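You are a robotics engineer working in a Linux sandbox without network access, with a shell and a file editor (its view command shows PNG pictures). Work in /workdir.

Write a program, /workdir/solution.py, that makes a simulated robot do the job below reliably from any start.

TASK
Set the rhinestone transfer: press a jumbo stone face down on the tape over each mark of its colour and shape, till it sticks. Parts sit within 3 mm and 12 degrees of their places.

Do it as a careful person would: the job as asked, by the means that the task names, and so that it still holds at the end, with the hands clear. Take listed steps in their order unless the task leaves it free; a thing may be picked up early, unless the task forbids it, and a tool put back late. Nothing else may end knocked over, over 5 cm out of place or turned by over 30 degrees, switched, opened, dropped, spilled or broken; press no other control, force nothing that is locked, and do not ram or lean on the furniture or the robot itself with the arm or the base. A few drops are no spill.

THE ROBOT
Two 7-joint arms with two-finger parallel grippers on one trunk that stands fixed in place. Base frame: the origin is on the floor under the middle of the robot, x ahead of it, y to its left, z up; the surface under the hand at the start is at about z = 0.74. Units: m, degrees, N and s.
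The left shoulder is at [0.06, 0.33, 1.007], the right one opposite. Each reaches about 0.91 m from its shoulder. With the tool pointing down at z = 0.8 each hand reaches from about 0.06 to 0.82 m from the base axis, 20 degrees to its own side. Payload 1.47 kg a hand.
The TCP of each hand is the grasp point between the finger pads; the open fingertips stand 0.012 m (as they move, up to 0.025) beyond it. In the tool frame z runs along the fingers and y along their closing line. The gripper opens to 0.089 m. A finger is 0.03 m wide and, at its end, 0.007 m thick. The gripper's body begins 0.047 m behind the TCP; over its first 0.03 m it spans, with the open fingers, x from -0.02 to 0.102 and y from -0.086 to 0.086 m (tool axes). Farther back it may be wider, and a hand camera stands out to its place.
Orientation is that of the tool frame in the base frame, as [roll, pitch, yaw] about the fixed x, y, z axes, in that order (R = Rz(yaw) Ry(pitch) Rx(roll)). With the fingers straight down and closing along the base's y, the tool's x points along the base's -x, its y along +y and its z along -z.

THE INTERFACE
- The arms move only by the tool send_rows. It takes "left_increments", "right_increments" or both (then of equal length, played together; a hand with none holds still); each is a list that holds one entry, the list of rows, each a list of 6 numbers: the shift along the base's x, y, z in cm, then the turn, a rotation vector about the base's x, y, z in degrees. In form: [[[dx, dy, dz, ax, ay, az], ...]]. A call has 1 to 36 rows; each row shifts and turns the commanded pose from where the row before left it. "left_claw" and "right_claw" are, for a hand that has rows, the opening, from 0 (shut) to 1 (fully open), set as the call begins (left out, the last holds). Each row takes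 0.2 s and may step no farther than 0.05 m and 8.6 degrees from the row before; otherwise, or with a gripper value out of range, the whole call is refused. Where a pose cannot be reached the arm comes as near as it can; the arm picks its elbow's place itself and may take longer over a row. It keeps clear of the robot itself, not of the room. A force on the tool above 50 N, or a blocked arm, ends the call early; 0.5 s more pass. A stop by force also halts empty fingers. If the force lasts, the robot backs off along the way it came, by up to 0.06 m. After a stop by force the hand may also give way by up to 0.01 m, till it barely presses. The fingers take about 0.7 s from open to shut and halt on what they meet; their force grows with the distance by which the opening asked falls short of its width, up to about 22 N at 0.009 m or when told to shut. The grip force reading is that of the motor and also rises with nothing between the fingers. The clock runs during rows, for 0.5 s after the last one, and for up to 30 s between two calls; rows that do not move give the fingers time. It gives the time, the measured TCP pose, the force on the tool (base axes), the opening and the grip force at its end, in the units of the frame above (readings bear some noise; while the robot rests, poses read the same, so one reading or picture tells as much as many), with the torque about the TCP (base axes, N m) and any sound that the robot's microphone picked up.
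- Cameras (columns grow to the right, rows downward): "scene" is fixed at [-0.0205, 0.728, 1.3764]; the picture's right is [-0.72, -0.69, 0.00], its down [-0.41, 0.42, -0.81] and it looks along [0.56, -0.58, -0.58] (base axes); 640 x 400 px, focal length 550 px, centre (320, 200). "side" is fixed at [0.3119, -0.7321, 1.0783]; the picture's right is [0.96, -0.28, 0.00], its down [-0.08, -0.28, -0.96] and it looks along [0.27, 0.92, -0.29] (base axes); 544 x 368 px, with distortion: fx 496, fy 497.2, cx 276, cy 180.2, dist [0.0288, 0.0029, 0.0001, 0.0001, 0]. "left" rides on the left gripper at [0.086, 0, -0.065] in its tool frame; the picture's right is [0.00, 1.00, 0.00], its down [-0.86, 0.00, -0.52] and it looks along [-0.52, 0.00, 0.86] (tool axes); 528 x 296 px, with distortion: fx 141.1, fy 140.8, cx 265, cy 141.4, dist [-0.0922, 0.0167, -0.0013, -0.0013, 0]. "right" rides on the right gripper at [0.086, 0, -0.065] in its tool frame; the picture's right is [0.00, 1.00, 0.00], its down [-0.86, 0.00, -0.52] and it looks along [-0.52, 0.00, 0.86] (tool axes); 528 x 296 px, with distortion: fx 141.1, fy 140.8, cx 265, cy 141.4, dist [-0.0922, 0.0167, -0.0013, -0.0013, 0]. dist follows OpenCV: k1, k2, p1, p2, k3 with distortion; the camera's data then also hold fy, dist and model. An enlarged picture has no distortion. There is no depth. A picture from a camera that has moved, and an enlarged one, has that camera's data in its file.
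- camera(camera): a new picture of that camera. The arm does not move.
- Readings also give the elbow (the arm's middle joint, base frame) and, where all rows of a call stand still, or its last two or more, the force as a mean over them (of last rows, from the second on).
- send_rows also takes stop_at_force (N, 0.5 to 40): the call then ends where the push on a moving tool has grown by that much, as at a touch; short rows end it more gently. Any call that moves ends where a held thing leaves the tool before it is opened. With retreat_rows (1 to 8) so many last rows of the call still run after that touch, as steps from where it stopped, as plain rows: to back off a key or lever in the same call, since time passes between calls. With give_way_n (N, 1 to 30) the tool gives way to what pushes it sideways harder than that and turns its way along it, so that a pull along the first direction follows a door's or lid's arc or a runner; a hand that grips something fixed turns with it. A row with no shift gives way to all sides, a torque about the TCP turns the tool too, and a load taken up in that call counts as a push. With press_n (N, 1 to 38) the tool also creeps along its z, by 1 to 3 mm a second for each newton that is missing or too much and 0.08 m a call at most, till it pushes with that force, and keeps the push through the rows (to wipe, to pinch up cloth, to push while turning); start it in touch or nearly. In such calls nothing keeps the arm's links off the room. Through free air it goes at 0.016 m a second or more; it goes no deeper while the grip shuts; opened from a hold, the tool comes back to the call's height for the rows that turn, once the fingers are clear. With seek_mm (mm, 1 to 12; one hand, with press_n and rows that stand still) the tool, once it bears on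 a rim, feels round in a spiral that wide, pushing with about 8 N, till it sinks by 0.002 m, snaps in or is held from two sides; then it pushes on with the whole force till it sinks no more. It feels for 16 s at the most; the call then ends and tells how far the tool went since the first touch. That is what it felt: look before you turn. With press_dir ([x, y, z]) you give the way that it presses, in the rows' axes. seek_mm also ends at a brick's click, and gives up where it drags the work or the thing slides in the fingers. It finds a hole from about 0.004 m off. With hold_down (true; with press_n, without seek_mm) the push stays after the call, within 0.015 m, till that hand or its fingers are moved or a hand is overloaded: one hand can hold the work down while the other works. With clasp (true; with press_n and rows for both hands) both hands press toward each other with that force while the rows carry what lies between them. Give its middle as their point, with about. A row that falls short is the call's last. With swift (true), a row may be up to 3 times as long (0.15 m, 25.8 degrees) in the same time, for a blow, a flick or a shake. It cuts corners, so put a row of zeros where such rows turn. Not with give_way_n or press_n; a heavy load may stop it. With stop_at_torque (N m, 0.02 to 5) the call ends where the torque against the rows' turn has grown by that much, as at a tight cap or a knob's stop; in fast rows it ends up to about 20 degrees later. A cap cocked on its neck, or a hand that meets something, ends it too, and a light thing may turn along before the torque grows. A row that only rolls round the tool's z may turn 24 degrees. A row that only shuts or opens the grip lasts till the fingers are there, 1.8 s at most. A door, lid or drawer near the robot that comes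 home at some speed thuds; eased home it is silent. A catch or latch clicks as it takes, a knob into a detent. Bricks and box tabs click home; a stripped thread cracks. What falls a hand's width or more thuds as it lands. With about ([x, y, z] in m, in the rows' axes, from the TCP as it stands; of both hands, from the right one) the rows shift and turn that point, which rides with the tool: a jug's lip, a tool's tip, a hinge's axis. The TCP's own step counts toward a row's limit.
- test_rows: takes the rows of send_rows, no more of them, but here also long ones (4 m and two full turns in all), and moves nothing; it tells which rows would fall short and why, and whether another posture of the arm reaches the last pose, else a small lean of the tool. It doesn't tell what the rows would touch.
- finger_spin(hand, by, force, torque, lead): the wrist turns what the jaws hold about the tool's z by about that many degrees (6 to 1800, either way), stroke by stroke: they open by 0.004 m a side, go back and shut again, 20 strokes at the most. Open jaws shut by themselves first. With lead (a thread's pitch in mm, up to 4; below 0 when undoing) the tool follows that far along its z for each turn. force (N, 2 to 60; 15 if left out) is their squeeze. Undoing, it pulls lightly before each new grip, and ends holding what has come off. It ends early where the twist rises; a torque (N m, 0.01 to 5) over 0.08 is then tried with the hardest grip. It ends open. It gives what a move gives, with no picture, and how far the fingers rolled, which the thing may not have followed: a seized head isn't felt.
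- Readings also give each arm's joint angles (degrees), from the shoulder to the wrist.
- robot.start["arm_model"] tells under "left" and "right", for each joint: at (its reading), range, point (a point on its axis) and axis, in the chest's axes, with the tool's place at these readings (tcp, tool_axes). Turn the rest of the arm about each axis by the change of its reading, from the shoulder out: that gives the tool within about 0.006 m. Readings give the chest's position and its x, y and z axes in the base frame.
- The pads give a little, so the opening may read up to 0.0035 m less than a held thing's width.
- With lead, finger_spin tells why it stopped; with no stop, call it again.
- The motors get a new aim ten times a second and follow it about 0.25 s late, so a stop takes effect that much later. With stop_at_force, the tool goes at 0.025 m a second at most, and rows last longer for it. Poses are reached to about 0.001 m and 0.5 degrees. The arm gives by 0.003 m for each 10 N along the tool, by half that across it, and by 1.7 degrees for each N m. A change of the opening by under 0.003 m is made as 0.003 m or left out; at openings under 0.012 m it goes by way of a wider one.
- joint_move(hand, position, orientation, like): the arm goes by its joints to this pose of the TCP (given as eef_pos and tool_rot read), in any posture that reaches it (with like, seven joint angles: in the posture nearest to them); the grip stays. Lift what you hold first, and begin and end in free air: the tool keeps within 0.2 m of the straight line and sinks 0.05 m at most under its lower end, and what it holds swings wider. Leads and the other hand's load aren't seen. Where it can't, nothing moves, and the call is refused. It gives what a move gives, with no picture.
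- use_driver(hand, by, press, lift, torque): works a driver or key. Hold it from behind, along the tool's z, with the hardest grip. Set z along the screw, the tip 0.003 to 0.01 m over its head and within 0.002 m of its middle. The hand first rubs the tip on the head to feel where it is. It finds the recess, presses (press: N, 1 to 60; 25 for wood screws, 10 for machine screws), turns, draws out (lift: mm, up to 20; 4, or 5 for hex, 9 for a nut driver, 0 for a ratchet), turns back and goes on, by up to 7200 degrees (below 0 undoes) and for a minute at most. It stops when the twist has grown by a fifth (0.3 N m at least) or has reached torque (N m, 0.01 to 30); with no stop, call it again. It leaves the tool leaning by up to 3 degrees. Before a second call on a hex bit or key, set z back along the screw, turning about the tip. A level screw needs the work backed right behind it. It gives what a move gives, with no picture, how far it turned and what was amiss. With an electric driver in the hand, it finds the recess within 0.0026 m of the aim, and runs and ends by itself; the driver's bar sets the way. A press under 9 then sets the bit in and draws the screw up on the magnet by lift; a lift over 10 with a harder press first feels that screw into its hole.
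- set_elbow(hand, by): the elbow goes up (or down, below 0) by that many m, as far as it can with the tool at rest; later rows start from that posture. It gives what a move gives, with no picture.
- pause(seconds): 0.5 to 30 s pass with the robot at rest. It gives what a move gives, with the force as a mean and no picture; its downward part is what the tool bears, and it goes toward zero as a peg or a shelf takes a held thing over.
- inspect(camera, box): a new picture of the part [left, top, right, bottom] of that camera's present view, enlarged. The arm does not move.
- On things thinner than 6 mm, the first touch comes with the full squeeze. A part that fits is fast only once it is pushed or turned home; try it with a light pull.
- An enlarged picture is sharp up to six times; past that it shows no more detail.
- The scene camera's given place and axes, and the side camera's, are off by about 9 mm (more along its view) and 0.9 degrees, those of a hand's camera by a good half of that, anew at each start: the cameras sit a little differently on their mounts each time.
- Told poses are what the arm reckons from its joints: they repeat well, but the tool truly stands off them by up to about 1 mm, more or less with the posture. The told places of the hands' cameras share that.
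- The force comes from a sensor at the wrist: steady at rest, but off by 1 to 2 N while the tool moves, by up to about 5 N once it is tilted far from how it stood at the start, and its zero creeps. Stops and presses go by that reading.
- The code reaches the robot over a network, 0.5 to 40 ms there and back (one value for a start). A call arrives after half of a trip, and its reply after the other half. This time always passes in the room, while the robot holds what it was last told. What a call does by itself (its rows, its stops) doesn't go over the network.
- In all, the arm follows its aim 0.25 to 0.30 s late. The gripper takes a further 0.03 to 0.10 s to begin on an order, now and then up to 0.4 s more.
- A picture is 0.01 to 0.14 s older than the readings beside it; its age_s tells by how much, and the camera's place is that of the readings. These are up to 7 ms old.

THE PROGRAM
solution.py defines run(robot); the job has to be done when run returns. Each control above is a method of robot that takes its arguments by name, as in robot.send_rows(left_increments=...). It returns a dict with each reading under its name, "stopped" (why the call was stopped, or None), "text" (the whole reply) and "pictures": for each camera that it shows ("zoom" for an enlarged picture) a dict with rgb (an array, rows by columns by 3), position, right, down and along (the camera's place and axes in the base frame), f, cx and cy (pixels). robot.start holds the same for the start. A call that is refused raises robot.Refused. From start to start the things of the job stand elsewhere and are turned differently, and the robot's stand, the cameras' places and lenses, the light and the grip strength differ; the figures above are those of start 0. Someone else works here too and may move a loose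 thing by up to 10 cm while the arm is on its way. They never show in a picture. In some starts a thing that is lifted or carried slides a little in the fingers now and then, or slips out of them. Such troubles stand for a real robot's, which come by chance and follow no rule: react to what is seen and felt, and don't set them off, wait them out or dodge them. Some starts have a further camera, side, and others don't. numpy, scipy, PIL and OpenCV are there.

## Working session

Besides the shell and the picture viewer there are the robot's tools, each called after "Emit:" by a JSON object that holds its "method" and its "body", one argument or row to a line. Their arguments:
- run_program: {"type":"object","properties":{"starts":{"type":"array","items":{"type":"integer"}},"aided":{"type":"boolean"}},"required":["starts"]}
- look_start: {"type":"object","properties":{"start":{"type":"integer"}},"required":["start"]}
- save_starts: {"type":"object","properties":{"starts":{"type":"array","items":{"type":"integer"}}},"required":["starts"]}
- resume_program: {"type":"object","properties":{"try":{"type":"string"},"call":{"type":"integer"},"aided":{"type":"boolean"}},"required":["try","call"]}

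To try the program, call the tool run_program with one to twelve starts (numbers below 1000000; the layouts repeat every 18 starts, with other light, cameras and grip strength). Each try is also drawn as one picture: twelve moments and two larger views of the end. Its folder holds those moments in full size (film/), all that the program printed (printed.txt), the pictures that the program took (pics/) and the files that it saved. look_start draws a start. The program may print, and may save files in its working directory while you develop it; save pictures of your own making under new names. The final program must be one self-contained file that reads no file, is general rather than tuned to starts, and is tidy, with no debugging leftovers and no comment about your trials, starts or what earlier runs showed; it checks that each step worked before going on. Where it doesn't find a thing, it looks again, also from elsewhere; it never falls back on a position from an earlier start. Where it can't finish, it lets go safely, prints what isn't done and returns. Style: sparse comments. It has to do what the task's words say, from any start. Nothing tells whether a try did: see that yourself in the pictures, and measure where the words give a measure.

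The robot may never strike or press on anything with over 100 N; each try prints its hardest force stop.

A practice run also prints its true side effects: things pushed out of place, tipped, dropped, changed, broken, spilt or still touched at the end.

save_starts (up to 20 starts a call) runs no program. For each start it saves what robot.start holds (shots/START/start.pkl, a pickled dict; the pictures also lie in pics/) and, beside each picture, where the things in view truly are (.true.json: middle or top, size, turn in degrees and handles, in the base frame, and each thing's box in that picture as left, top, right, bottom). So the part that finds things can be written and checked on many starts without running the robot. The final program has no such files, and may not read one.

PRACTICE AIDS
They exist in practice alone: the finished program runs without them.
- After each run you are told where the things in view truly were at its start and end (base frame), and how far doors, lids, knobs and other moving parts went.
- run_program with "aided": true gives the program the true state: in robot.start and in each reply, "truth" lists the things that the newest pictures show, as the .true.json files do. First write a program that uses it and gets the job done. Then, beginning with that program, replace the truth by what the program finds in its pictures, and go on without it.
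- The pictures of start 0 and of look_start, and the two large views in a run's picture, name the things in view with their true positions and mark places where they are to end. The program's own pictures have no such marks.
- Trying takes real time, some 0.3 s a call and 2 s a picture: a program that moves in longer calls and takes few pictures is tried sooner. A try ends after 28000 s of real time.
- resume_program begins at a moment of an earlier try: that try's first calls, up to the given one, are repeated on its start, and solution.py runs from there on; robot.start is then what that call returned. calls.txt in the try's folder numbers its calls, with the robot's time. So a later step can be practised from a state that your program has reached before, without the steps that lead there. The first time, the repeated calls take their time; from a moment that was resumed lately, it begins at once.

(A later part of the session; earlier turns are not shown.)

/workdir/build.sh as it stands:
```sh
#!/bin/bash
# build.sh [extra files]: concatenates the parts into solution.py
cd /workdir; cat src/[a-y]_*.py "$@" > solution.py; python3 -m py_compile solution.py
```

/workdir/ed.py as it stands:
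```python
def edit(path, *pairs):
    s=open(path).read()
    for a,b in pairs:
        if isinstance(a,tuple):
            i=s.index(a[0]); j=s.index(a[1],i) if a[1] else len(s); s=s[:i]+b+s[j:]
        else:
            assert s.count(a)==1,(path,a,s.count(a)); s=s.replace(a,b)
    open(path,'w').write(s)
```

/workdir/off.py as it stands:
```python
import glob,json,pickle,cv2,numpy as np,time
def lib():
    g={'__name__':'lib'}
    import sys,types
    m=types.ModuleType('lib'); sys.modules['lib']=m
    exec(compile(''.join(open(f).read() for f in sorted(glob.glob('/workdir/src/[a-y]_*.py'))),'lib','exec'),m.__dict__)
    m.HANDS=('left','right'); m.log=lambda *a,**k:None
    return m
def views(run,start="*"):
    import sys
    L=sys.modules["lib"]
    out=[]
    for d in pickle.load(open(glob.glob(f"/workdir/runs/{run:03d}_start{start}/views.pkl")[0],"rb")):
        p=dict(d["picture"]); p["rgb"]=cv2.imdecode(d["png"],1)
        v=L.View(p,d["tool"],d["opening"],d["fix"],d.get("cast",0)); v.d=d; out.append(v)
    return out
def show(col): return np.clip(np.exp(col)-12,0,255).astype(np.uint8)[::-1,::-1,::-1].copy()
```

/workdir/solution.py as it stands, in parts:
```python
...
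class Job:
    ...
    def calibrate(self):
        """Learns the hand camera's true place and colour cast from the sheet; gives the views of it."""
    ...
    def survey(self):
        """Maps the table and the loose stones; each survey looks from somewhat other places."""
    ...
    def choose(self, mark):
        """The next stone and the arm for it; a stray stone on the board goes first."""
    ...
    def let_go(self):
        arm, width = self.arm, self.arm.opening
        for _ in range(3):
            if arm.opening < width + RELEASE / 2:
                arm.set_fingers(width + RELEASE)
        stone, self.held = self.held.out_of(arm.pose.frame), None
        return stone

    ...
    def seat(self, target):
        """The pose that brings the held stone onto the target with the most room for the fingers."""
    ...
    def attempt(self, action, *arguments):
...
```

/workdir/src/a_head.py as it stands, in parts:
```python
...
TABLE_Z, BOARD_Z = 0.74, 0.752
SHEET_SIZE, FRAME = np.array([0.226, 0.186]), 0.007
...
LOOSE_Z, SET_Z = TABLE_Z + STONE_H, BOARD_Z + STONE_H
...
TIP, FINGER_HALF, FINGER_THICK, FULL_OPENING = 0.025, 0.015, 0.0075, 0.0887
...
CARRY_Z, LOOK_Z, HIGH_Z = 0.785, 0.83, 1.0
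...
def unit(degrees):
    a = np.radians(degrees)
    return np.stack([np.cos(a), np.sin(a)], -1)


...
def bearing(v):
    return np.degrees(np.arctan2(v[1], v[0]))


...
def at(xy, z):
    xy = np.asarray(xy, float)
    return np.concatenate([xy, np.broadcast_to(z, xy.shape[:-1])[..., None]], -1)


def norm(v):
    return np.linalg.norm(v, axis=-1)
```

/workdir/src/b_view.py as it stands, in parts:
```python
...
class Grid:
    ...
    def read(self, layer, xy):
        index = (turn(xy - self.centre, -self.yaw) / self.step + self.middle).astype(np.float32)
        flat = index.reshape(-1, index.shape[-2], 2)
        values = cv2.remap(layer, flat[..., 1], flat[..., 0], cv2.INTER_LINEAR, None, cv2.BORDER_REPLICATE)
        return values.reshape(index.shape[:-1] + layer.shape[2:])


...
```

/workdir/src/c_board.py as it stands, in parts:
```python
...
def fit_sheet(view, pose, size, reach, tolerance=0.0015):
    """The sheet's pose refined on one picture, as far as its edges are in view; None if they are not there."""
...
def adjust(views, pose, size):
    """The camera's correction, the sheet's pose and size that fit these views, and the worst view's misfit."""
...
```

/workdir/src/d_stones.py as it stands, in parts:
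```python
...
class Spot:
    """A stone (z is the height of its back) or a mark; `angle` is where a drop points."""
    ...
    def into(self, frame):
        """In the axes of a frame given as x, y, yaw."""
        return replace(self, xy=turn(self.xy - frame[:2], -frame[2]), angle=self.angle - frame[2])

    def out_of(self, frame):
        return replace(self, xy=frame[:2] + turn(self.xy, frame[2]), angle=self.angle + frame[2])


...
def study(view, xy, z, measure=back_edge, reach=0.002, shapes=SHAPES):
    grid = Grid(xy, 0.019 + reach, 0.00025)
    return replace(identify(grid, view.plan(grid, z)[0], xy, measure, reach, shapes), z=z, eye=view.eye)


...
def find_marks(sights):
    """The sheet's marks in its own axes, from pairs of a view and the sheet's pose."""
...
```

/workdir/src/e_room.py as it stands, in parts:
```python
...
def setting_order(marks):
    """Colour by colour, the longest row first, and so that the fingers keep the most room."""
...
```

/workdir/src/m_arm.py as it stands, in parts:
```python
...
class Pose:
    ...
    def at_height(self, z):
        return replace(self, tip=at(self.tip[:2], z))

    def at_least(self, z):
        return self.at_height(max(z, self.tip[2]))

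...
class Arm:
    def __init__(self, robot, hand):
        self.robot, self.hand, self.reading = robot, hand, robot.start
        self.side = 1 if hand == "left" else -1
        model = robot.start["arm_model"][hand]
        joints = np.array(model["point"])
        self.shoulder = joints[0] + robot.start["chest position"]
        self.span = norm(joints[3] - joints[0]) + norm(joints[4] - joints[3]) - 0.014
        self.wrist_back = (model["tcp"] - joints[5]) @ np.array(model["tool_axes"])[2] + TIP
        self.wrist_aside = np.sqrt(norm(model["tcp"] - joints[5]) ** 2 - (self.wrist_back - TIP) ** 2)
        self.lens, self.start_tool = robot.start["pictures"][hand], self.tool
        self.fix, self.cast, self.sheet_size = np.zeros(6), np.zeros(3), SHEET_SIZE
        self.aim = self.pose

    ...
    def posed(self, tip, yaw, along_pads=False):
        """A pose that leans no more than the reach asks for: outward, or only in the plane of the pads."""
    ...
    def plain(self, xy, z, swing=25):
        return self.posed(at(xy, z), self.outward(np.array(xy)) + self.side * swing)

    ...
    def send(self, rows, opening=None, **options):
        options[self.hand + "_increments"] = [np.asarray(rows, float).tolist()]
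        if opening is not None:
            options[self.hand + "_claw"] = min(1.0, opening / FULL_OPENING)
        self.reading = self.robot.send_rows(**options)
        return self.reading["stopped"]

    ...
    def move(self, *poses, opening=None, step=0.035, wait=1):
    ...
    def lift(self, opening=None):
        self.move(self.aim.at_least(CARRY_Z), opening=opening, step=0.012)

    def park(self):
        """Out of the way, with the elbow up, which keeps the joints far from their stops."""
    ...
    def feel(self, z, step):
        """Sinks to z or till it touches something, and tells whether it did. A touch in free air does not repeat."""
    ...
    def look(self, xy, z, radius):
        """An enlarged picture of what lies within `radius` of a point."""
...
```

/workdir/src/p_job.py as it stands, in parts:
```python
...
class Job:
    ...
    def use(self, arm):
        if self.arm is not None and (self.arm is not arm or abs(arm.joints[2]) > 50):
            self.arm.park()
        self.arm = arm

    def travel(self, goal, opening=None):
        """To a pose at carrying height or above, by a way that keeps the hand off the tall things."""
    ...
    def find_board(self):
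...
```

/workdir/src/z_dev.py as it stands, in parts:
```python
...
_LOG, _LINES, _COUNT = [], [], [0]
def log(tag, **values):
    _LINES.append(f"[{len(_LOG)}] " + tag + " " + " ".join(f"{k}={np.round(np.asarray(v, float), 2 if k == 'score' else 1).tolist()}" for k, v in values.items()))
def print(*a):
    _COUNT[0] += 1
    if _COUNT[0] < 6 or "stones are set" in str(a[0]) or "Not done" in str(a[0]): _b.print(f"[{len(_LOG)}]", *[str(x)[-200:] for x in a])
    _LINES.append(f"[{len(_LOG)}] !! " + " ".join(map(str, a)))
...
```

```bash
cd /workdir; cat > tab.py <<'E'
import sys,re,ast
for f in sys.argv[1:]:
    lines=open(f'runs/{f}/log.txt').read().split('\n')
    kick=[l for l in lines if ' kick ' in l]
    moved=ast.literal_eval(kick[0].split('moved=')[1]) if kick else [0]*21
    rows={}; cur=None
    for l in lines:
        d={k:ast.literal_eval(v) for k,v in re.findall(r'(\w+)=(\[.*?\]|[-\d.]+)',l)} if ' !! ' not in l and ' survey ' not in l else {}
        if ' take ' in l and 'n' in d: cur=dict(hand=l.split()[2],n=int(d['n']),ahead=d['ahead'])
        elif ' lay ' in l: cur['lay']=d
        elif ' press ' in l: cur['press']=d
        elif ' check ' in l: cur['check']=d; rows.pop(cur['n'],None); rows[cur['n']]=cur
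    print(f)
    for r,m in zip(rows.values(),moved):
        print('*' if m>0.8 else ' ',r['n'],r['hand'],m,'| a',r['ahead'],'yaw',round(r['lay']['yaw']),'room',r['lay']['room'],'dz',r['lay']['dz'],'f',r['lay']['f'],'| P',r['press']['f'],r['press']['z'],r['press']['xy'],'| e',r['check']['err'])
E
python3 tab.py 021_start2 021_start4 021_start17
```

```text
021_start2
  0 l 0.1 | a 0.0 yaw -16 room 20.0 dz -0.1 f 1.6 | P 8.4 -1.0 [0.5, 0.0] | e [0.1, -0.6]
  1 l 0.1 | a 2.0 yaw -4 room 6.6 dz -0.3 f 0.5 | P 8.6 -1.0 [-0.3, -0.8] | e [0.7, 0.7]
  2 l 0.0 | a 4.0 yaw 0 room 7.3 dz -0.0 f 0.3 | P 7.2 -0.9 [0.2, -0.3] | e [0.3, 0.7]
  3 l 0.2 | a -6.0 yaw 0 room 10.7 dz -0.0 f 1.0 | P 8.3 -1.0 [1.0, -0.3] | e [0.2, -0.1]
  4 l 0.1 | a -6.0 yaw 88 room 8.2 dz 0.0 f 1.8 | P 7.6 -0.9 [0.8, 0.1] | e [0.4, -0.6]
  5 l 0.2 | a -4.0 yaw 72 room 6.9 dz 0.1 f 0.7 | P 6.8 -0.9 [0.3, -0.4] | e [-0.2, 0.1]
  6 l 0.3 | a -2.0 yaw 0 room 6.5 dz -0.1 f 0.6 | P 9.9 -0.9 [0.7, -0.7] | e [0.3, 0.8]
  7 l 0.2 | a -4.0 yaw 108 room 3.1 dz -0.2 f 0.6 | P 7.9 -0.8 [-0.3, -0.5] | e [-0.5, 0.7]
* 8 l 1.1 | a 6.0 yaw -16 room 7.9 dz -0.4 f 1.4 | P 6.9 -0.9 [0.1, -0.0] | e [-1.4, 0.5]
  9 l 0.1 | a -2.0 yaw 136 room 7.3 dz -0.2 f 0.7 | P 7.4 -1.1 [0.6, 0.1] | e [0.3, -1.0]
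  10 r 0.1 | a 0.0 yaw 0 room 20.0 dz -0.1 f 0.0 | P 7.3 -0.8 [0.8, -0.2] | e [-0.1, -0.9]
  11 r 0.1 | a 2.0 yaw 0 room 7.5 dz 0.1 f 0.4 | P 7.2 -0.9 [0.3, 0.7] | e [0.4, 0.5]
* 12 r 1.2 | a 2.0 yaw 0 room 6.1 dz -0.5 f 0.0 | P 8.4 -1.0 [0.1, 0.5] | e [-0.0, -0.5]
  13 r 0.2 | a -2.0 yaw 0 room 5.8 dz -0.1 f 0.5 | P 7.6 -1.1 [-0.2, 0.3] | e [-0.4, -0.1]
  14 r 0.1 | a 6.0 yaw -88 room 7.0 dz 0.1 f -0.1 | P 6.9 -1.0 [0.8, 0.6] | e [0.6, -0.5]
  15 r 0.2 | a 4.0 yaw -92 room 6.9 dz -0.1 f 0.1 | P 8.1 -0.9 [0.8, 0.4] | e [0.5, -0.2]
  16 r 0.1 | a 4.0 yaw -88 room 6.8 dz -0.2 f 0.3 | P 7.6 -0.8 [-0.2, 0.0] | e [-0.1, 0.4]
* 17 r 1.2 | a 4.0 yaw -84 room 7.5 dz 0.2 f 0.8 | P 8.5 -1.1 [0.1, 0.4] | e [-0.1, 0.3]
  18 l 0.1 | a 0.0 yaw 266 room 2.4 dz 0.2 f 0.4 | P 8.0 -0.8 [0.2, -0.8] | e [0.9, 0.1]
  19 l 0.0 | a 0.0 yaw 106 room 15.2 dz -0.2 f 1.1 | P 7.9 -1.1 [0.6, -0.8] | e [-0.6, -0.4]
021_start4
  0 l 0.1 | a 0.0 yaw -20 room 20.0 dz -0.0 f 0.7 | P 9.1 -0.7 [0.5, -0.8] | e [-0.1, 0.6]
  1 l 0.1 | a 2.0 yaw 0 room 5.7 dz 0.1 f 0.6 | P 8.1 -0.6 [0.2, -1.1] | e [-0.7, -0.7]
  2 l 0.2 | a -2.0 yaw 0 room 7.2 dz 0.0 f 0.7 | P 8.1 -0.6 [0.8, -0.4] | e [-0.6, 0.8]
* 3 r 1.6 | a -2.0 yaw 4 room 8.0 dz -0.2 f 0.6 | P 7.9 -0.7 [0.4, 0.6] | e [0.7, 0.7]
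  4 l 0.2 | a -4.0 yaw 88 room 5.9 dz 0.9 f 0.9 | P 8.2 -0.8 [0.5, -0.3] | e [0.8, -0.4]
  5 l 0.5 | a -4.0 yaw 72 room 7.3 dz -0.2 f 0.7 | P 8.2 -0.6 [0.7, -0.0] | e [-0.3, -0.9]
* 6 l 2.7 | a -4.0 yaw 0 room 7.6 dz -0.1 f 0.2 | P 8.1 -0.6 [0.6, 0.1] | e [0.0, 1.1]
  7 r 0.2 | a 2.0 yaw -76 room 2.7 dz -0.1 f -0.5 | P 9.1 -0.6 [0.4, 0.0] | e [-0.2, -0.7]
  8 r 0.1 | a 6.0 yaw -12 room 6.6 dz -0.2 f 0.0 | P 8.6 -0.6 [0.4, 0.4] | e [0.7, 0.1]
  9 l 0.2 | a -2.0 yaw 140 room 7.1 dz 0.0 f -0.2 | P 7.9 -1.0 [1.0, -0.1] | e [0.1, -1.2]
  10 r 0.2 | a 0.0 yaw -4 room 20.0 dz -0.1 f 0.6 | P 7.8 -0.4 [-0.1, 0.3] | e [-0.1, 0.7]
  11 r 0.4 | a -2.0 yaw -4 room 6.4 dz 0.3 f -0.2 | P 7.3 -0.2 [0.7, 0.2] | e [-0.8, 0.6]
  12 r 0.3 | a 4.0 yaw -4 room 7.5 dz 0.8 f -0.2 | P 6.8 -0.5 [0.1, -0.1] | e [0.3, -0.6]
  13 r 0.3 | a -2.0 yaw -4 room 6.4 dz -0.0 f -0.3 | P 9.3 -0.7 [0.3, 0.3] | e [-0.6, -0.3]
  14 r 0.2 | a 4.0 yaw -92 room 7.0 dz 0.2 f 0.1 | P 7.6 -0.5 [0.4, 1.0] | e [0.7, -0.0]
  15 r 0.3 | a 2.0 yaw -92 room 7.2 dz 0.1 f 0.2 | P 7.0 -0.6 [0.0, 0.0] | e [0.2, -0.0]
  16 r 0.1 | a 4.0 yaw -84 room 6.9 dz 0.0 f -0.1 | P 6.2 -0.6 [0.6, 0.4] | e [-0.3, -0.6]
  17 r 0.2 | a 2.0 yaw -88 room 6.5 dz -0.1 f -0.1 | P 9.2 -0.5 [0.7, 0.2] | e [-0.0, 0.2]
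  18 l 0.1 | a 0.0 yaw 74 room 4.9 dz 0.1 f 0.0 | P 8.1 -0.5 [0.4, -0.7] | e [-0.3, -0.2]
  19 r 0.2 | a 0.0 yaw -251 room 15.9 dz 0.0 f -0.2 | P 7.8 -0.4 [-0.0, -0.3] | e [-0.5, 0.8]
021_start17
  0 l 0.2 | a 0.0 yaw 4 room 20.0 dz 0.1 f 0.5 | P 7.9 -0.6 [0.6, -0.6] | e [0.6, -0.6]
  1 l 0.2 | a 2.0 yaw 0 room 8.0 dz 0.2 f 0.2 | P 7.5 -0.7 [0.3, -0.1] | e [-0.4, 0.1]
  2 l 0.1 | a 2.0 yaw -4 room 6.8 dz 0.4 f 0.4 | P 7.9 -0.4 [0.4, -0.0] | e [-0.1, -0.6]
  3 l 0.1 | a 2.0 yaw -4 room 7.2 dz 0.1 f 0.4 | P 6.8 -0.7 [0.3, -0.4] | e [-0.1, 0.1]
  4 l 0.1 | a -4.0 yaw 88 room 5.8 dz -0.1 f 0.6 | P 7.7 -0.6 [0.8, 0.0] | e [0.5, 0.2]
  5 l 0.2 | a -2.0 yaw 72 room 7.1 dz 0.1 f 0.3 | P 7.8 -0.6 [0.6, 0.3] | e [-0.3, 0.3]
  6 l 0.2 | a -2.0 yaw 0 room 7.2 dz -0.2 f 0.8 | P 7.6 -1.0 [0.3, 0.2] | e [-0.3, 0.5]
  7 l 0.2 | a -2.0 yaw 104 room 2.6 dz 0.2 f 0.6 | P 8.6 -0.4 [0.3, 0.2] | e [-0.5, 0.6]
  8 l 0.3 | a -6.0 yaw 164 room 4.8 dz 0.2 f 0.7 | P 8.1 -0.6 [0.2, -0.1] | e [-1.0, -1.2]
* 9 l 1.8 | a -2.0 yaw 136 room 7.5 dz -0.1 f 1.6 | P 6.6 -0.8 [0.3, 0.2] | e [0.6, -0.1]
  10 r 0.1 | a 0.0 yaw 16 room 20.0 dz -0.0 f 0.5 | P 7.1 -0.4 [0.3, 0.5] | e [0.3, 0.0]
  11 r 0.1 | a 2.0 yaw 0 room 7.4 dz 0.1 f 0.2 | P 7.8 -0.6 [0.2, -0.0] | e [-0.6, -0.4]
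* 12 r 3.4 | a -2.0 yaw 0 room 6.6 dz -0.1 f 0.6 | P 7.9 -0.6 [0.7, 0.0] | e [-0.0, 0.4]
  13 r 0.1 | a -2.0 yaw 4 room 8.0 dz -0.3 f 0.2 | P 7.4 -0.4 [0.9, -0.0] | e [-0.3, 0.4]
  14 r 0.2 | a 4.0 yaw -92 room 5.4 dz -0.2 f 0.4 | P 8.2 -0.7 [1.1, -0.0] | e [-0.3, -0.3]
  15 r 0.2 | a 4.0 yaw -84 room 7.1 dz -0.0 f 0.8 | P 8.1 -0.4 [0.7, 0.1] | e [0.3, 0.2]
  16 r 0.2 | a 2.0 yaw -88 room 8.0 dz -0.0 f 0.5 | P 7.5 -0.7 [0.3, 0.8] | e [0.5, 0.0]
  17 r 0.1 | a 2.0 yaw -92 room 6.5 dz -0.2 f 0.4 | P 7.8 -0.4 [1.0, 0.5] | e [0.1, -1.2]
  18 r 0.1 | a 0.0 yaw -99 room 3.1 dz -0.2 f 0.9 | P 8.9 -0.6 [-0.2, -0.2] | e [0.2, 0.3]
  19 l 0.2 | a 0.0 yaw 127 room 18.1 dz -0.3 f 1.1 | P 9.0 -0.6 [0.1, 0.4] | e [0.1, -0.3]
```

```bash
cd /workdir; cat > mklab.py <<'E'
import sys,re
from off import *
run,start,idx=map(int,sys.argv[1:4])
L=lib(); V=views(run,start)
t=V[idx-1].d['t']
calls=[l.split() for l in open(glob.glob(f'runs/{run:03d}_start{start}/calls.txt')[0])]
print([c for c in calls if t-0.3<float(c[1])<t+8][-6:])
cal={v.d['hand']:(v.d['fix'].tolist(),np.asarray(v.d['cast'],float).tolist()) for v in V[:idx]}
b=V[idx-1].d['board'].copy(); print(b)
C=[v for v in V[:14] if v.d['stack'][2]=='calibrate' and v.d['hand']=='left'][-5:]
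fix,pose,size,_=L.adjust(C,C[0].d['board'],L.SHEET_SIZE)
M=L.setting_order(L.find_marks([(v,pose) for v in C]))
open('src/zz_lab0.py','w').write(f'''

CAL, BOARD0, SIZE0 = {cal}, {b.tolist()}, {size.tolist()}
MARKS0 = {[(m.kind,m.xy.round(5).tolist(),float(m.angle)) for m in M]}
''')
E
python3 mklab.py 21 17 237
cat > src/zz_lab1.py <<'E'


class Lab:
    def __init__(self, robot):
        robot.start["pictures"] = {h: robot.camera(camera=h)["pictures"][h] for h in ("left", "right")}
        job = self.job = Job(robot)
        for a in job.arms:
            a.fix, a.cast = map(np.array, CAL[a.hand]); a.sheet_size = np.array(SIZE0)
        job.board = np.array(BOARD0)
        job.marks = [Spot(k, np.array(xy), a) for k, xy, a in MARKS0]
        job.placed = {m: replace(m, z=SET_Z) for m in job.marks}
        job.table = type("T", (), dict(overhang=lambda s, p: np.full(len(list(p)), -1.0)))()
        for a in job.arms: a.park()
        job.use(job.arms[0])
        self.last = None

    def measure(self, tag=None):
        job = self.job; job.use(job.arms[0]); arm = job.arm
        job.find_board()
        job.travel(arm.plain(job.board[:2] + [0.03, 0], BOARD_Z + 0.13, 35), FULL_OPENING)
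        view = arm.look(job.board[:2], BOARD_Z, 0.15)
        job.board = fit_sheet(view, job.board, arm.sheet_size, 0.006)
        now = []
        for m, s in job.placed.items():
            xy = s.out_of(job.board).xy
            seen = study(view, xy, SET_Z, reach=0.005, shapes=m.kind[1:]).into(job.board)
            s.xy, s.angle = seen.xy, seen.angle; now.append(seen.xy)
        now = np.array(now)
        if tag:
            d = now - self.last; d = norm(d - np.median(d, 0)) * 1e3
            _b.print(tag, "board", (job.board - self.board).round(3), "moved", {k: round(float(v), 1) for k, v in enumerate(d) if v > 0.5}, flush=True)
        self.last, self.board = now, job.board.copy()

    def kick(self, far, cm=6.0, gap=0.05):
        job = self.job; job.use(job.arms[0]); arm = job.arm
        sides = [unit(job.board[2] + a) * (SHEET_SIZE[a // 90 % 2] / 2 + FRAME) for a in (0, 90, 180, 270)]
        side = (max if far else min)(sides, key=lambda v: v[0]); n = side / norm(side)
        pose = arm.posed(at(job.board[:2] + side + n * gap, 0.8), bearing(n if far else -n))
        job.travel(pose, 0)
        arm.move(pose.at_height(0.745), step=0.01)
        arm.send([[*(-n * cm), 0, 0, 0, 0], [0] * 6], swift=True)
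        arm.aim = arm.pose
        arm.move(replace(arm.aim, tip=arm.aim.tip + [*(n * 0.01), 0])); arm.lift()


def run(robot):
    try:
        experiment(Lab(robot))
    except Exception:
        _b.print(_tb.format_exc()[-700:])
    open("log.txt", "w").write("\n".join(_LINES) + "\n")
E
cat > src/zz_x.py <<'E'


def experiment(lab):
    lab.measure()
    for far, cm, gap in ((True, 4.0, 0.04), (False, 4.0, 0.04), (True, 5.0, 0.045), (False, 6.0, 0.05), (True, 6.0, 0.05), (False, 6.0, 0.05), (True, 6.0, 0.05)):
        lab.kick(far, cm, gap); lab.measure(f"kick far={far} {cm}")
E
./build.sh src/z_dev.py src/zz_lab0.py src/zz_lab1.py src/zz_x.py
```

```text
[['687', '883.3', 's', 'inspect'], ['688', '883.4', 's', 'inspect'], ['689', '883.4', 's', 'inspect'], ['690', '884.4', 's', 'send_rows'], ['691', '887.9', 's', 'send_rows'], ['692', '889.4', 's', 'joint_move']]
[5.65018570e-01 8.54452819e-02 8.94132893e+01]
```

Emit:
{"method": "resume_program", "body": {
  "try": "021_start17",
  "call": 690,
  "aided": true
}}

```text
start 17: the program ran to its end; ended at 955 s after 49 calls; force stops 0; side effects: none; picture: runs/022_start17/film.png
truly, at the start (base frame, m): pattern board middle [0.565, 0.085, 0.746], turned -90.0 degrees; jumbo orange stone middle [0.534, -0.141, 0.748], turned -66.0 degrees; jumbo orange stone middle [0.416, -0.068, 0.744], turned -52.0 degrees; jumbo orange stone middle [0.385, -0.149, 0.744], turned 62.0 degrees; jumbo orange stone middle [0.341, -0.11, 0.744], turned -169.0 degrees; jumbo orange stone middle [0.621, -0.243, 0.744], turned 158.0 degrees; jumbo orange stone middle [0.737, 0.002, 0.744], turned 147.0 degrees; jumbo orange stone middle [0.567, -0.21, 0.748], turned -109.0 degrees; jumbo orange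 stone middle [0.334, -0.169, 0.744], turned 167.0 degrees; jumbo blue stone middle [0.309, 0.339, 0.744], turned 75.0 degrees; jumbo blue stone middle [0.694, 0.112, 0.744], turned 106.0 degrees; jumbo blue stone middle [0.719, 0.428, 0.744], turned -12.0 degrees; jumbo blue stone middle [0.369, 0.309, 0.744], turned 119.0 degrees; jumbo blue stone middle [0.392, 0.195, 0.744], turned 172.0 degrees; jumbo blue stone middle [0.712, 0.059, 0.744], turned -137.0 degrees; jumbo blue stone middle [0.378, 0.357, 0.744], turned -120.0 degrees
truly, at the end (base frame, m): pattern board middle [0.546, 0.087, 0.746], turned -91.0 degrees; jumbo orange stone middle [0.591, 0.011, 0.756], turned -66.0 degrees; jumbo orange stone middle [0.563, 0.01, 0.756], turned -67.0 degrees; jumbo orange stone middle [0.51, 0.011, 0.757], turned 50.0 degrees; jumbo orange stone middle [0.553, 0.066, 0.756], turned 83.0 degrees; jumbo orange stone middle [0.59, 0.038, 0.756], turned 85.0 degrees; jumbo orange stone middle [0.592, 0.065, 0.756], turned 42.0 degrees; jumbo orange stone middle [0.553, 0.038, 0.756], turned 163.0 degrees; jumbo orange stone middle [0.536, 0.012, 0.756], turned 171.0 degrees; jumbo blue stone middle [0.592, 0.103, 0.757], turned 59.0 degrees; jumbo blue stone middle [0.557, 0.156, 0.756], turned 177.0 degrees; jumbo blue stone middle [0.55, 0.13, 0.757], turned 47.0 degrees; jumbo blue stone middle [0.591, 0.129, 0.756], turned -154.0 degrees; jumbo blue stone middle [0.538, 0.103, 0.757], turned 172.0 degrees; jumbo blue stone middle [0.584, 0.155, 0.756], turned -134.0 degrees; jumbo blue stone middle [0.564, 0.103, 0.757], turned -144.0 degrees
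kick far=True 4.0 board [-0.013 -0.     0.289] moved {9: 0.8, 11: 0.8}
kick far=False 4.0 board [ 0.012  0.001 -0.372] moved {9: 1.1, 11: 1.4}
kick far=True 5.0 board [-0.018  0.001 -0.228] moved {9: 1.1, 11: 1.0}
kick far=False 6.0 board [ 0.022 -0.    -0.282] moved {9: 2.8, 11: 1.8}
Traceback (most recent call last):
  File "solution.py", line 1245, in run
    experiment(Lab(robot))
    ~~~~~~~~~~^^^^^^^^^^^^
  File "solution.py", line 1254, in experiment
    lab.kick(far, cm, gap); lab.measure(f"kick far={far} {cm}")
    ~~~~~~~~^^^^^^^^^^^^^^
  File "solution.py", line 1240, in kick
    arm.move(replace(arm.aim, tip=arm.aim.tip + [*(n * 0.01), 0])); arm.lift()
    ~~~~~~~~^^^^^^^^^^^^^^^^^^^^^^^^^^^^^^^^^^^^^^^^^^^^^^^^^^^^^^
  File "solution.py", line 649, in move
    raise Trouble(f"the {self.hand} arm did not get to {goal.tip.round(3)}")
<run_path>.Trouble: the left arm did not get to [0.672 0.085 0.748]
```

```bash
cd /workdir; python3 - <<'E'
from ed import edit
edit('src/zz_lab1.py',
 ('''        arm.aim = arm.pose
        arm.move(replace(arm.aim, tip=arm.aim.tip + [*(n * 0.01), 0])); arm.lift()
''','''        arm.aim = replace(arm.aim, tip=arm.aim.tip - [*(n * cm / 100), 0])
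        arm.move(replace(arm.aim, tip=arm.aim.tip + [*(n * 0.01), 0]), wait=2); arm.lift()

    def trial(self, name, method, hand=0):
        job = self.job; job.use(job.arms[hand]); arm = job.arm; notes = []
        for k, s in enumerate(job.placed.values()):
            xy = s.out_of(job.board).xy
            pose = arm.plain(xy, SET_Z + 0.005, 35)
            arm.move(arm.aim.at_least(SET_Z + 0.007), pose.at_height(SET_Z + 0.007), pose, opening=0, wait=2)
            idle = np.array(arm.reading[arm.hand + "_wrist_force"])
            f = method(arm, lambda: np.round(np.array(arm.reading[arm.hand + "_wrist_force"]) - idle, 1).tolist())
            notes.append(f)
        arm.lift()
        self.measure(name + " pressing")
        self.far = not getattr(self, "far", True)
        self.kick(self.far, 5.0, 0.045); loose = self.measure(name + " kick")
        for k, f in enumerate(notes): _LINES.append(f"{name} {k} {'LOOSE' if k in loose else 'ok'} {f}")
'''),
 ('''        self.last, self.board = now, job.board.copy()
''','''        self.last, self.board = now, job.board.copy()
        return [k for k, v in enumerate(d) if v > 0.5] if tag else []
'''),
 ('''            _b.print(tag, "board", (job.board - self.board).round(3), "moved",''','''            if "kick" in tag or d.max() > 0.5: _b.print(tag, ((job.board - self.board)[0] * 1e3).round(), "moved",'''))
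E
cat > src/zz_x.py <<'E'


def held_press(n):
    def method(arm, force):
        idle = arm.push
        arm.feel(SET_Z - 0.003, 0.0008)
        arm.send([np.zeros(6)] * 6, press_n=n + max(idle, 0))
        f = force()
        arm.aim = arm.aim.at_height(arm.pose.tip[2] - 0.0004 * f[2])
        arm.move(arm.aim.at_height(CARRY_Z), step=0.03)
        return f
    return method


def tap(n):
    def method(arm, force):
        arm.send([[0, 0, -0.06, 0, 0, 0]] * 22, stop_at_force=n)
        f = force()
        arm.aim = arm.aim.at_height(arm.pose.tip[2])
        arm.move(arm.aim.at_height(CARRY_Z), step=0.03)
        return f
    return method


def experiment(lab):
    lab.measure()
    for name, method in (("p8", held_press(8)), ("p4", held_press(4)), ("p15", held_press(15)), ("tap3", tap(3)), ("tap6", tap(6))):
        for _ in range(2):
            lab.trial(name, method)
E
./build.sh src/z_dev.py src/zz_lab0.py src/zz_lab1.py src/zz_x.py
```

```text
(no output)
```

Emit:
{"method": "resume_program", "body": {
  "try": "021_start17",
  "call": 690,
  "aided": true
}}

```text
start 17: the program ran to its end; ended at 1717 s after 545 calls; force stops 0; side effects: none; picture: runs/023_start17/film.png
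truly, at the start (base frame, m): pattern board middle [0.565, 0.085, 0.746], turned -90.0 degrees; jumbo orange stone middle [0.534, -0.141, 0.748], turned -66.0 degrees; jumbo orange stone middle [0.416, -0.068, 0.744], turned -52.0 degrees; jumbo orange stone middle [0.385, -0.149, 0.744], turned 62.0 degrees; jumbo orange stone middle [0.341, -0.11, 0.744], turned -169.0 degrees; jumbo orange stone middle [0.621, -0.243, 0.744], turned 158.0 degrees; jumbo orange stone middle [0.737, 0.002, 0.744], turned 147.0 degrees; jumbo orange stone middle [0.567, -0.21, 0.748], turned -109.0 degrees; jumbo orange stone middle [0.334, -0.169, 0.744], turned 167.0 degrees; jumbo blue stone middle [0.309, 0.339, 0.744], turned 75.0 degrees; jumbo blue stone middle [0.694, 0.112, 0.744], turned 106.0 degrees; jumbo blue stone middle [0.719, 0.428, 0.744], turned -12.0 degrees; jumbo blue stone middle [0.369, 0.309, 0.744], turned 119.0 degrees; jumbo blue stone middle [0.392, 0.195, 0.744], turned 172.0 degrees; jumbo blue stone middle [0.712, 0.059, 0.744], turned -137.0 degrees; jumbo blue stone middle [0.378, 0.357, 0.744], turned -120.0 degrees
truly, at the end (base frame, m): pattern board middle [0.565, 0.085, 0.746], turned -90.0 degrees; jumbo orange stone middle [0.611, 0.009, 0.756], turned -65.0 degrees; jumbo orange stone middle [0.584, 0.009, 0.756], turned -68.0 degrees; jumbo orange stone middle [0.53, 0.008, 0.757], turned 51.0 degrees; jumbo orange stone middle [0.572, 0.064, 0.756], turned 84.0 degrees; jumbo orange stone middle [0.611, 0.036, 0.756], turned 86.0 degrees; jumbo orange stone middle [0.611, 0.063, 0.756], turned 43.0 degrees; jumbo orange stone middle [0.573, 0.036, 0.756], turned 164.0 degrees; jumbo orange stone middle [0.557, 0.009, 0.756],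 turned 172.0 degrees; jumbo blue stone middle [0.61, 0.102, 0.756], turned 60.0 degrees; jumbo blue stone middle [0.575, 0.154, 0.756], turned 178.0 degrees; jumbo blue stone middle [0.569, 0.128, 0.756], turned 48.0 degrees; jumbo blue stone middle [0.61, 0.128, 0.756], turned -153.0 degrees; jumbo blue stone middle [0.557, 0.101, 0.756], turned 173.0 degrees; jumbo blue stone middle [0.602, 0.154, 0.756], turned -133.0 degrees; jumbo blue stone middle [0.584, 0.101, 0.756], turned -143.0 degrees
p8 kick 17.0 moved {}
p8 kick -19.0 moved {19: 1.7}
p4 kick 17.0 moved {}
p4 kick -17.0 moved {}
st recent call last):
  File "solution.py", line 1261, in run
    experiment(Lab(robot))
    ~~~~~~~~~~^^^^^^^^^^^^
  File "solution.py", line 1293, in experiment
    lab.trial(name, method)
    ~~~~~~~~~^^^^^^^^^^^^^^
  File "solution.py", line 1250, in trial
    f = method(arm, lambda: np.round(np.array(arm.reading[arm.hand + "_wrist_force"]) - idle, 1).tolist())
  File "solution.py", line 1274, in method
    arm.move(arm.aim.at_height(CARRY_Z), step=0.03)
    ~~~~~~~~^^^^^^^^^^^^^^^^^^^^^^^^^^^^^^^^^^^^^^^
  File "solution.py", line 649, in move
    raise Trouble(f"the {self.hand} arm did not get to {goal.tip.round(3)}")
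<run_path>.Trouble: the left arm did not get to [0.608 0.038 0.785]
```

```bash
cd /workdir; cut -c1-60 runs/023_start17/log.txt | awk '{printf "%s%s", $0, (NR%4? " | ":"\n")}'
```

```text
p8 0 ok [-4.2, 1.9, 8.9] | p8 1 ok [-2.8, 1.6, 6.2] | p8 2 ok [-3.5, 2.0, 8.2] | p8 3 ok [-3.7, 0.6, 8.0]
p8 4 ok [-3.4, 1.8, 8.0] | p8 5 ok [-3.3, 1.5, 7.9] | p8 6 ok [-4.0, 1.4, 7.3] | p8 7 ok [-3.8, 1.7, 7.6]
p8 8 ok [-4.2, 1.5, 8.8] | p8 9 ok [-3.3, 1.4, 8.4] | p8 10 ok [-1.5, 1.5, 7.5] | p8 11 ok [-2.0, 1.6, 7.8]
p8 12 ok [-3.4, 2.7, 8.7] | p8 13 ok [-3.4, 2.3, 7.7] | p8 14 ok [-1.2, 0.6, 5.8] | p8 15 ok [-3.5, 2.3, 8.1]
p8 16 ok [-3.7, 2.2, 7.6] | p8 17 ok [-4.1, 2.3, 8.4] | p8 18 ok [-2.6, 1.2, 6.7] | p8 19 ok [-3.1, 1.9, 8.2]
p8 0 ok [-2.2, 1.3, 7.6] | p8 1 ok [-3.2, 1.9, 7.3] | p8 2 ok [-3.0, 2.0, 7.3] | p8 3 ok [-3.5, 2.2, 7.9]
p8 4 ok [-2.9, 0.3, 6.1] | p8 5 ok [-2.0, 1.0, 8.2] | p8 6 ok [-2.7, 1.2, 5.8] | p8 7 ok [-2.5, 1.2, 8.0]
p8 8 ok [-3.2, 1.9, 8.0] | p8 9 ok [-4.1, 1.3, 8.6] | p8 10 ok [-3.3, 1.9, 7.8] | p8 11 ok [-2.6, 2.3, 9.5]
p8 12 ok [-3.8, 2.3, 8.3] | p8 13 ok [-1.1, 1.8, 6.6] | p8 14 ok [-4.1, 2.9, 8.6] | p8 15 ok [-2.4, 1.6, 8.4]
p8 16 ok [-3.3, 2.0, 7.4] | p8 17 ok [-3.3, 1.2, 9.1] | p8 18 ok [-3.7, 1.9, 8.4] | p8 19 LOOSE [-3.2, 2.4, 8.0]
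p4 0 ok [-1.4, 1.1, 4.8] | p4 1 ok [-1.5, 0.5, 3.8] | p4 2 ok [0.5, 0.0, 3.3] | p4 3 ok [-1.7, 0.5, 4.6]
p4 4 ok [-1.6, 0.5, 4.1] | p4 5 ok [-1.6, 0.7, 4.9] | p4 6 ok [-1.5, 0.4, 4.3] | p4 7 ok [-1.9, 0.5, 5.0]
p4 8 ok [-1.7, 0.9, 5.2] | p4 9 ok [-2.4, 1.1, 4.7] | p4 10 ok [-1.3, 1.1, 3.8] | p4 11 ok [-1.5, 1.1, 4.5]
p4 12 ok [-0.9, 0.7, 4.2] | p4 13 ok [-1.3, 1.2, 3.9] | p4 14 ok [-1.3, 0.8, 4.3] | p4 15 ok [-1.9, 0.9, 3.7]
p4 16 ok [-1.6, 0.9, 3.8] | p4 17 ok [-1.3, 0.7, 3.9] | p4 18 ok [-1.8, 1.0, 4.4] | p4 19 ok [0.2, 0.7, 5.1]
p4 0 ok [-2.0, -0.1, 3.7] | p4 1 ok [-1.2, 0.2, 3.2] | p4 2 ok [-1.3, 0.9, 4.0] | p4 3 ok [-1.6, 0.4, 4.6]
p4 4 ok [-1.2, 0.6, 3.6] | p4 5 ok [-1.7, 0.9, 4.2] | p4 6 ok [-1.5, 0.9, 3.8] | p4 7 ok [-1.9, 0.7, 4.1]
p4 8 ok [-1.8, 0.9, 4.4] | p4 9 ok [-2.1, 0.6, 4.8] | p4 10 ok [-2.4, 1.5, 5.4] | p4 11 ok [-1.4, 0.9, 3.5]
p4 12 ok [-1.3, 0.9, 4.2] | p4 13 ok [-1.3, 0.8, 3.9] | p4 14 ok [-1.4, 0.8, 3.5] | p4 15 ok [-1.3, 0.8, 3.4]
p4 16 ok [-1.3, 0.9, 3.9] | p4 17 ok [-0.9, 0.4, 3.2] | p4 18 ok [-0.7, 0.1, 2.9] | p4 19 ok [-1.4, 0.9, 4.1]
```

```bash
cd /workdir; ls -la --time-style=full-iso runs/023_start17/{solution.py,log.txt} | cut -c30-; cat > src/zz_x.py <<'E'


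NOTES = []
TARGETS = [0.0, 0.6, 1.0, 1.4, 1.8, 2.2, 2.8, 3.6]

def _lay(self, target, sighting, hover):
    arm = self.arm
    arm.move(self.seat(target).at_height(SET_Z - self.held.z + 0.002), step=0.006, wait=2)
    return self.let_go()

def _press(self, stone):
    arm = self.arm
    want = TARGETS[len(self.placed) % len(TARGETS)]
    arm.move(arm.aim.at_least(SET_Z + 0.006), step=0.006)
    arm.move(replace(arm.aim, tip=at(stone.xy, SET_Z + 0.005)), opening=0, wait=2)
    arm.move(arm.aim.at_height(SET_Z + 0.001), step=0.002, wait=2)
    idle, trace = arm.push, [0]
    while max(trace) < want and len(trace) < 30:
        arm.send([[0, 0, -0.025, 0, 0, 0]] + [[0] * 6] * 2); arm.aim.tip[2] -= 0.00025
        trace.append(arm.push - idle)
    NOTES.append(round(max(trace), 1)); _LINES.append(f"trace {np.round(trace, 1).tolist()}")
    arm.move(arm.aim.at_height(CARRY_Z), step=0.03)
Job.lay, Job.press = _lay, _press
Job.judge = lambda self, mark, stone, slack: self.placed.__setitem__(mark, stone)

def run(robot):
    job = Job(robot)
    try:
        for arm in job.arms: arm.park()
        job.use(job.arms[0])
        job.marks = setting_order(find_marks(job.calibrate()))
        job.arms = job.arms[:1]
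        job.survey()
        got = []
        for mark in job.marks[:8]:
            if job.choose(mark) is None: break
            for _ in range(2):
                if mark not in job.placed: job.attempt(job.step, mark)
            if mark in job.placed: got.append(NOTES[-1])
        lab = Lab.__new__(Lab); lab.job = job
        lab.measure(); first = lab.last.copy()
        lab.kick(False, 5.0, 0.045); lab.measure()
        _b.print([(float(f), round(float(d), 1)) for f, d in zip(got, norm(lab.last - first) * 1e3)])
    except Exception:
        _b.print(_tb.format_exc()[-500:])
    open("log.txt", "w").write("\n".join(_LINES) + "\n")
E
./build.sh src/z_dev.py src/zz_lab0.py src/zz_lab1.py src/zz_x.py
```

```text
2 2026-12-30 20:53:20.826554834 +0000 runs/023_start17/log.txt
1 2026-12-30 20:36:42.791238002 +0000 runs/023_start17/solution.py
```

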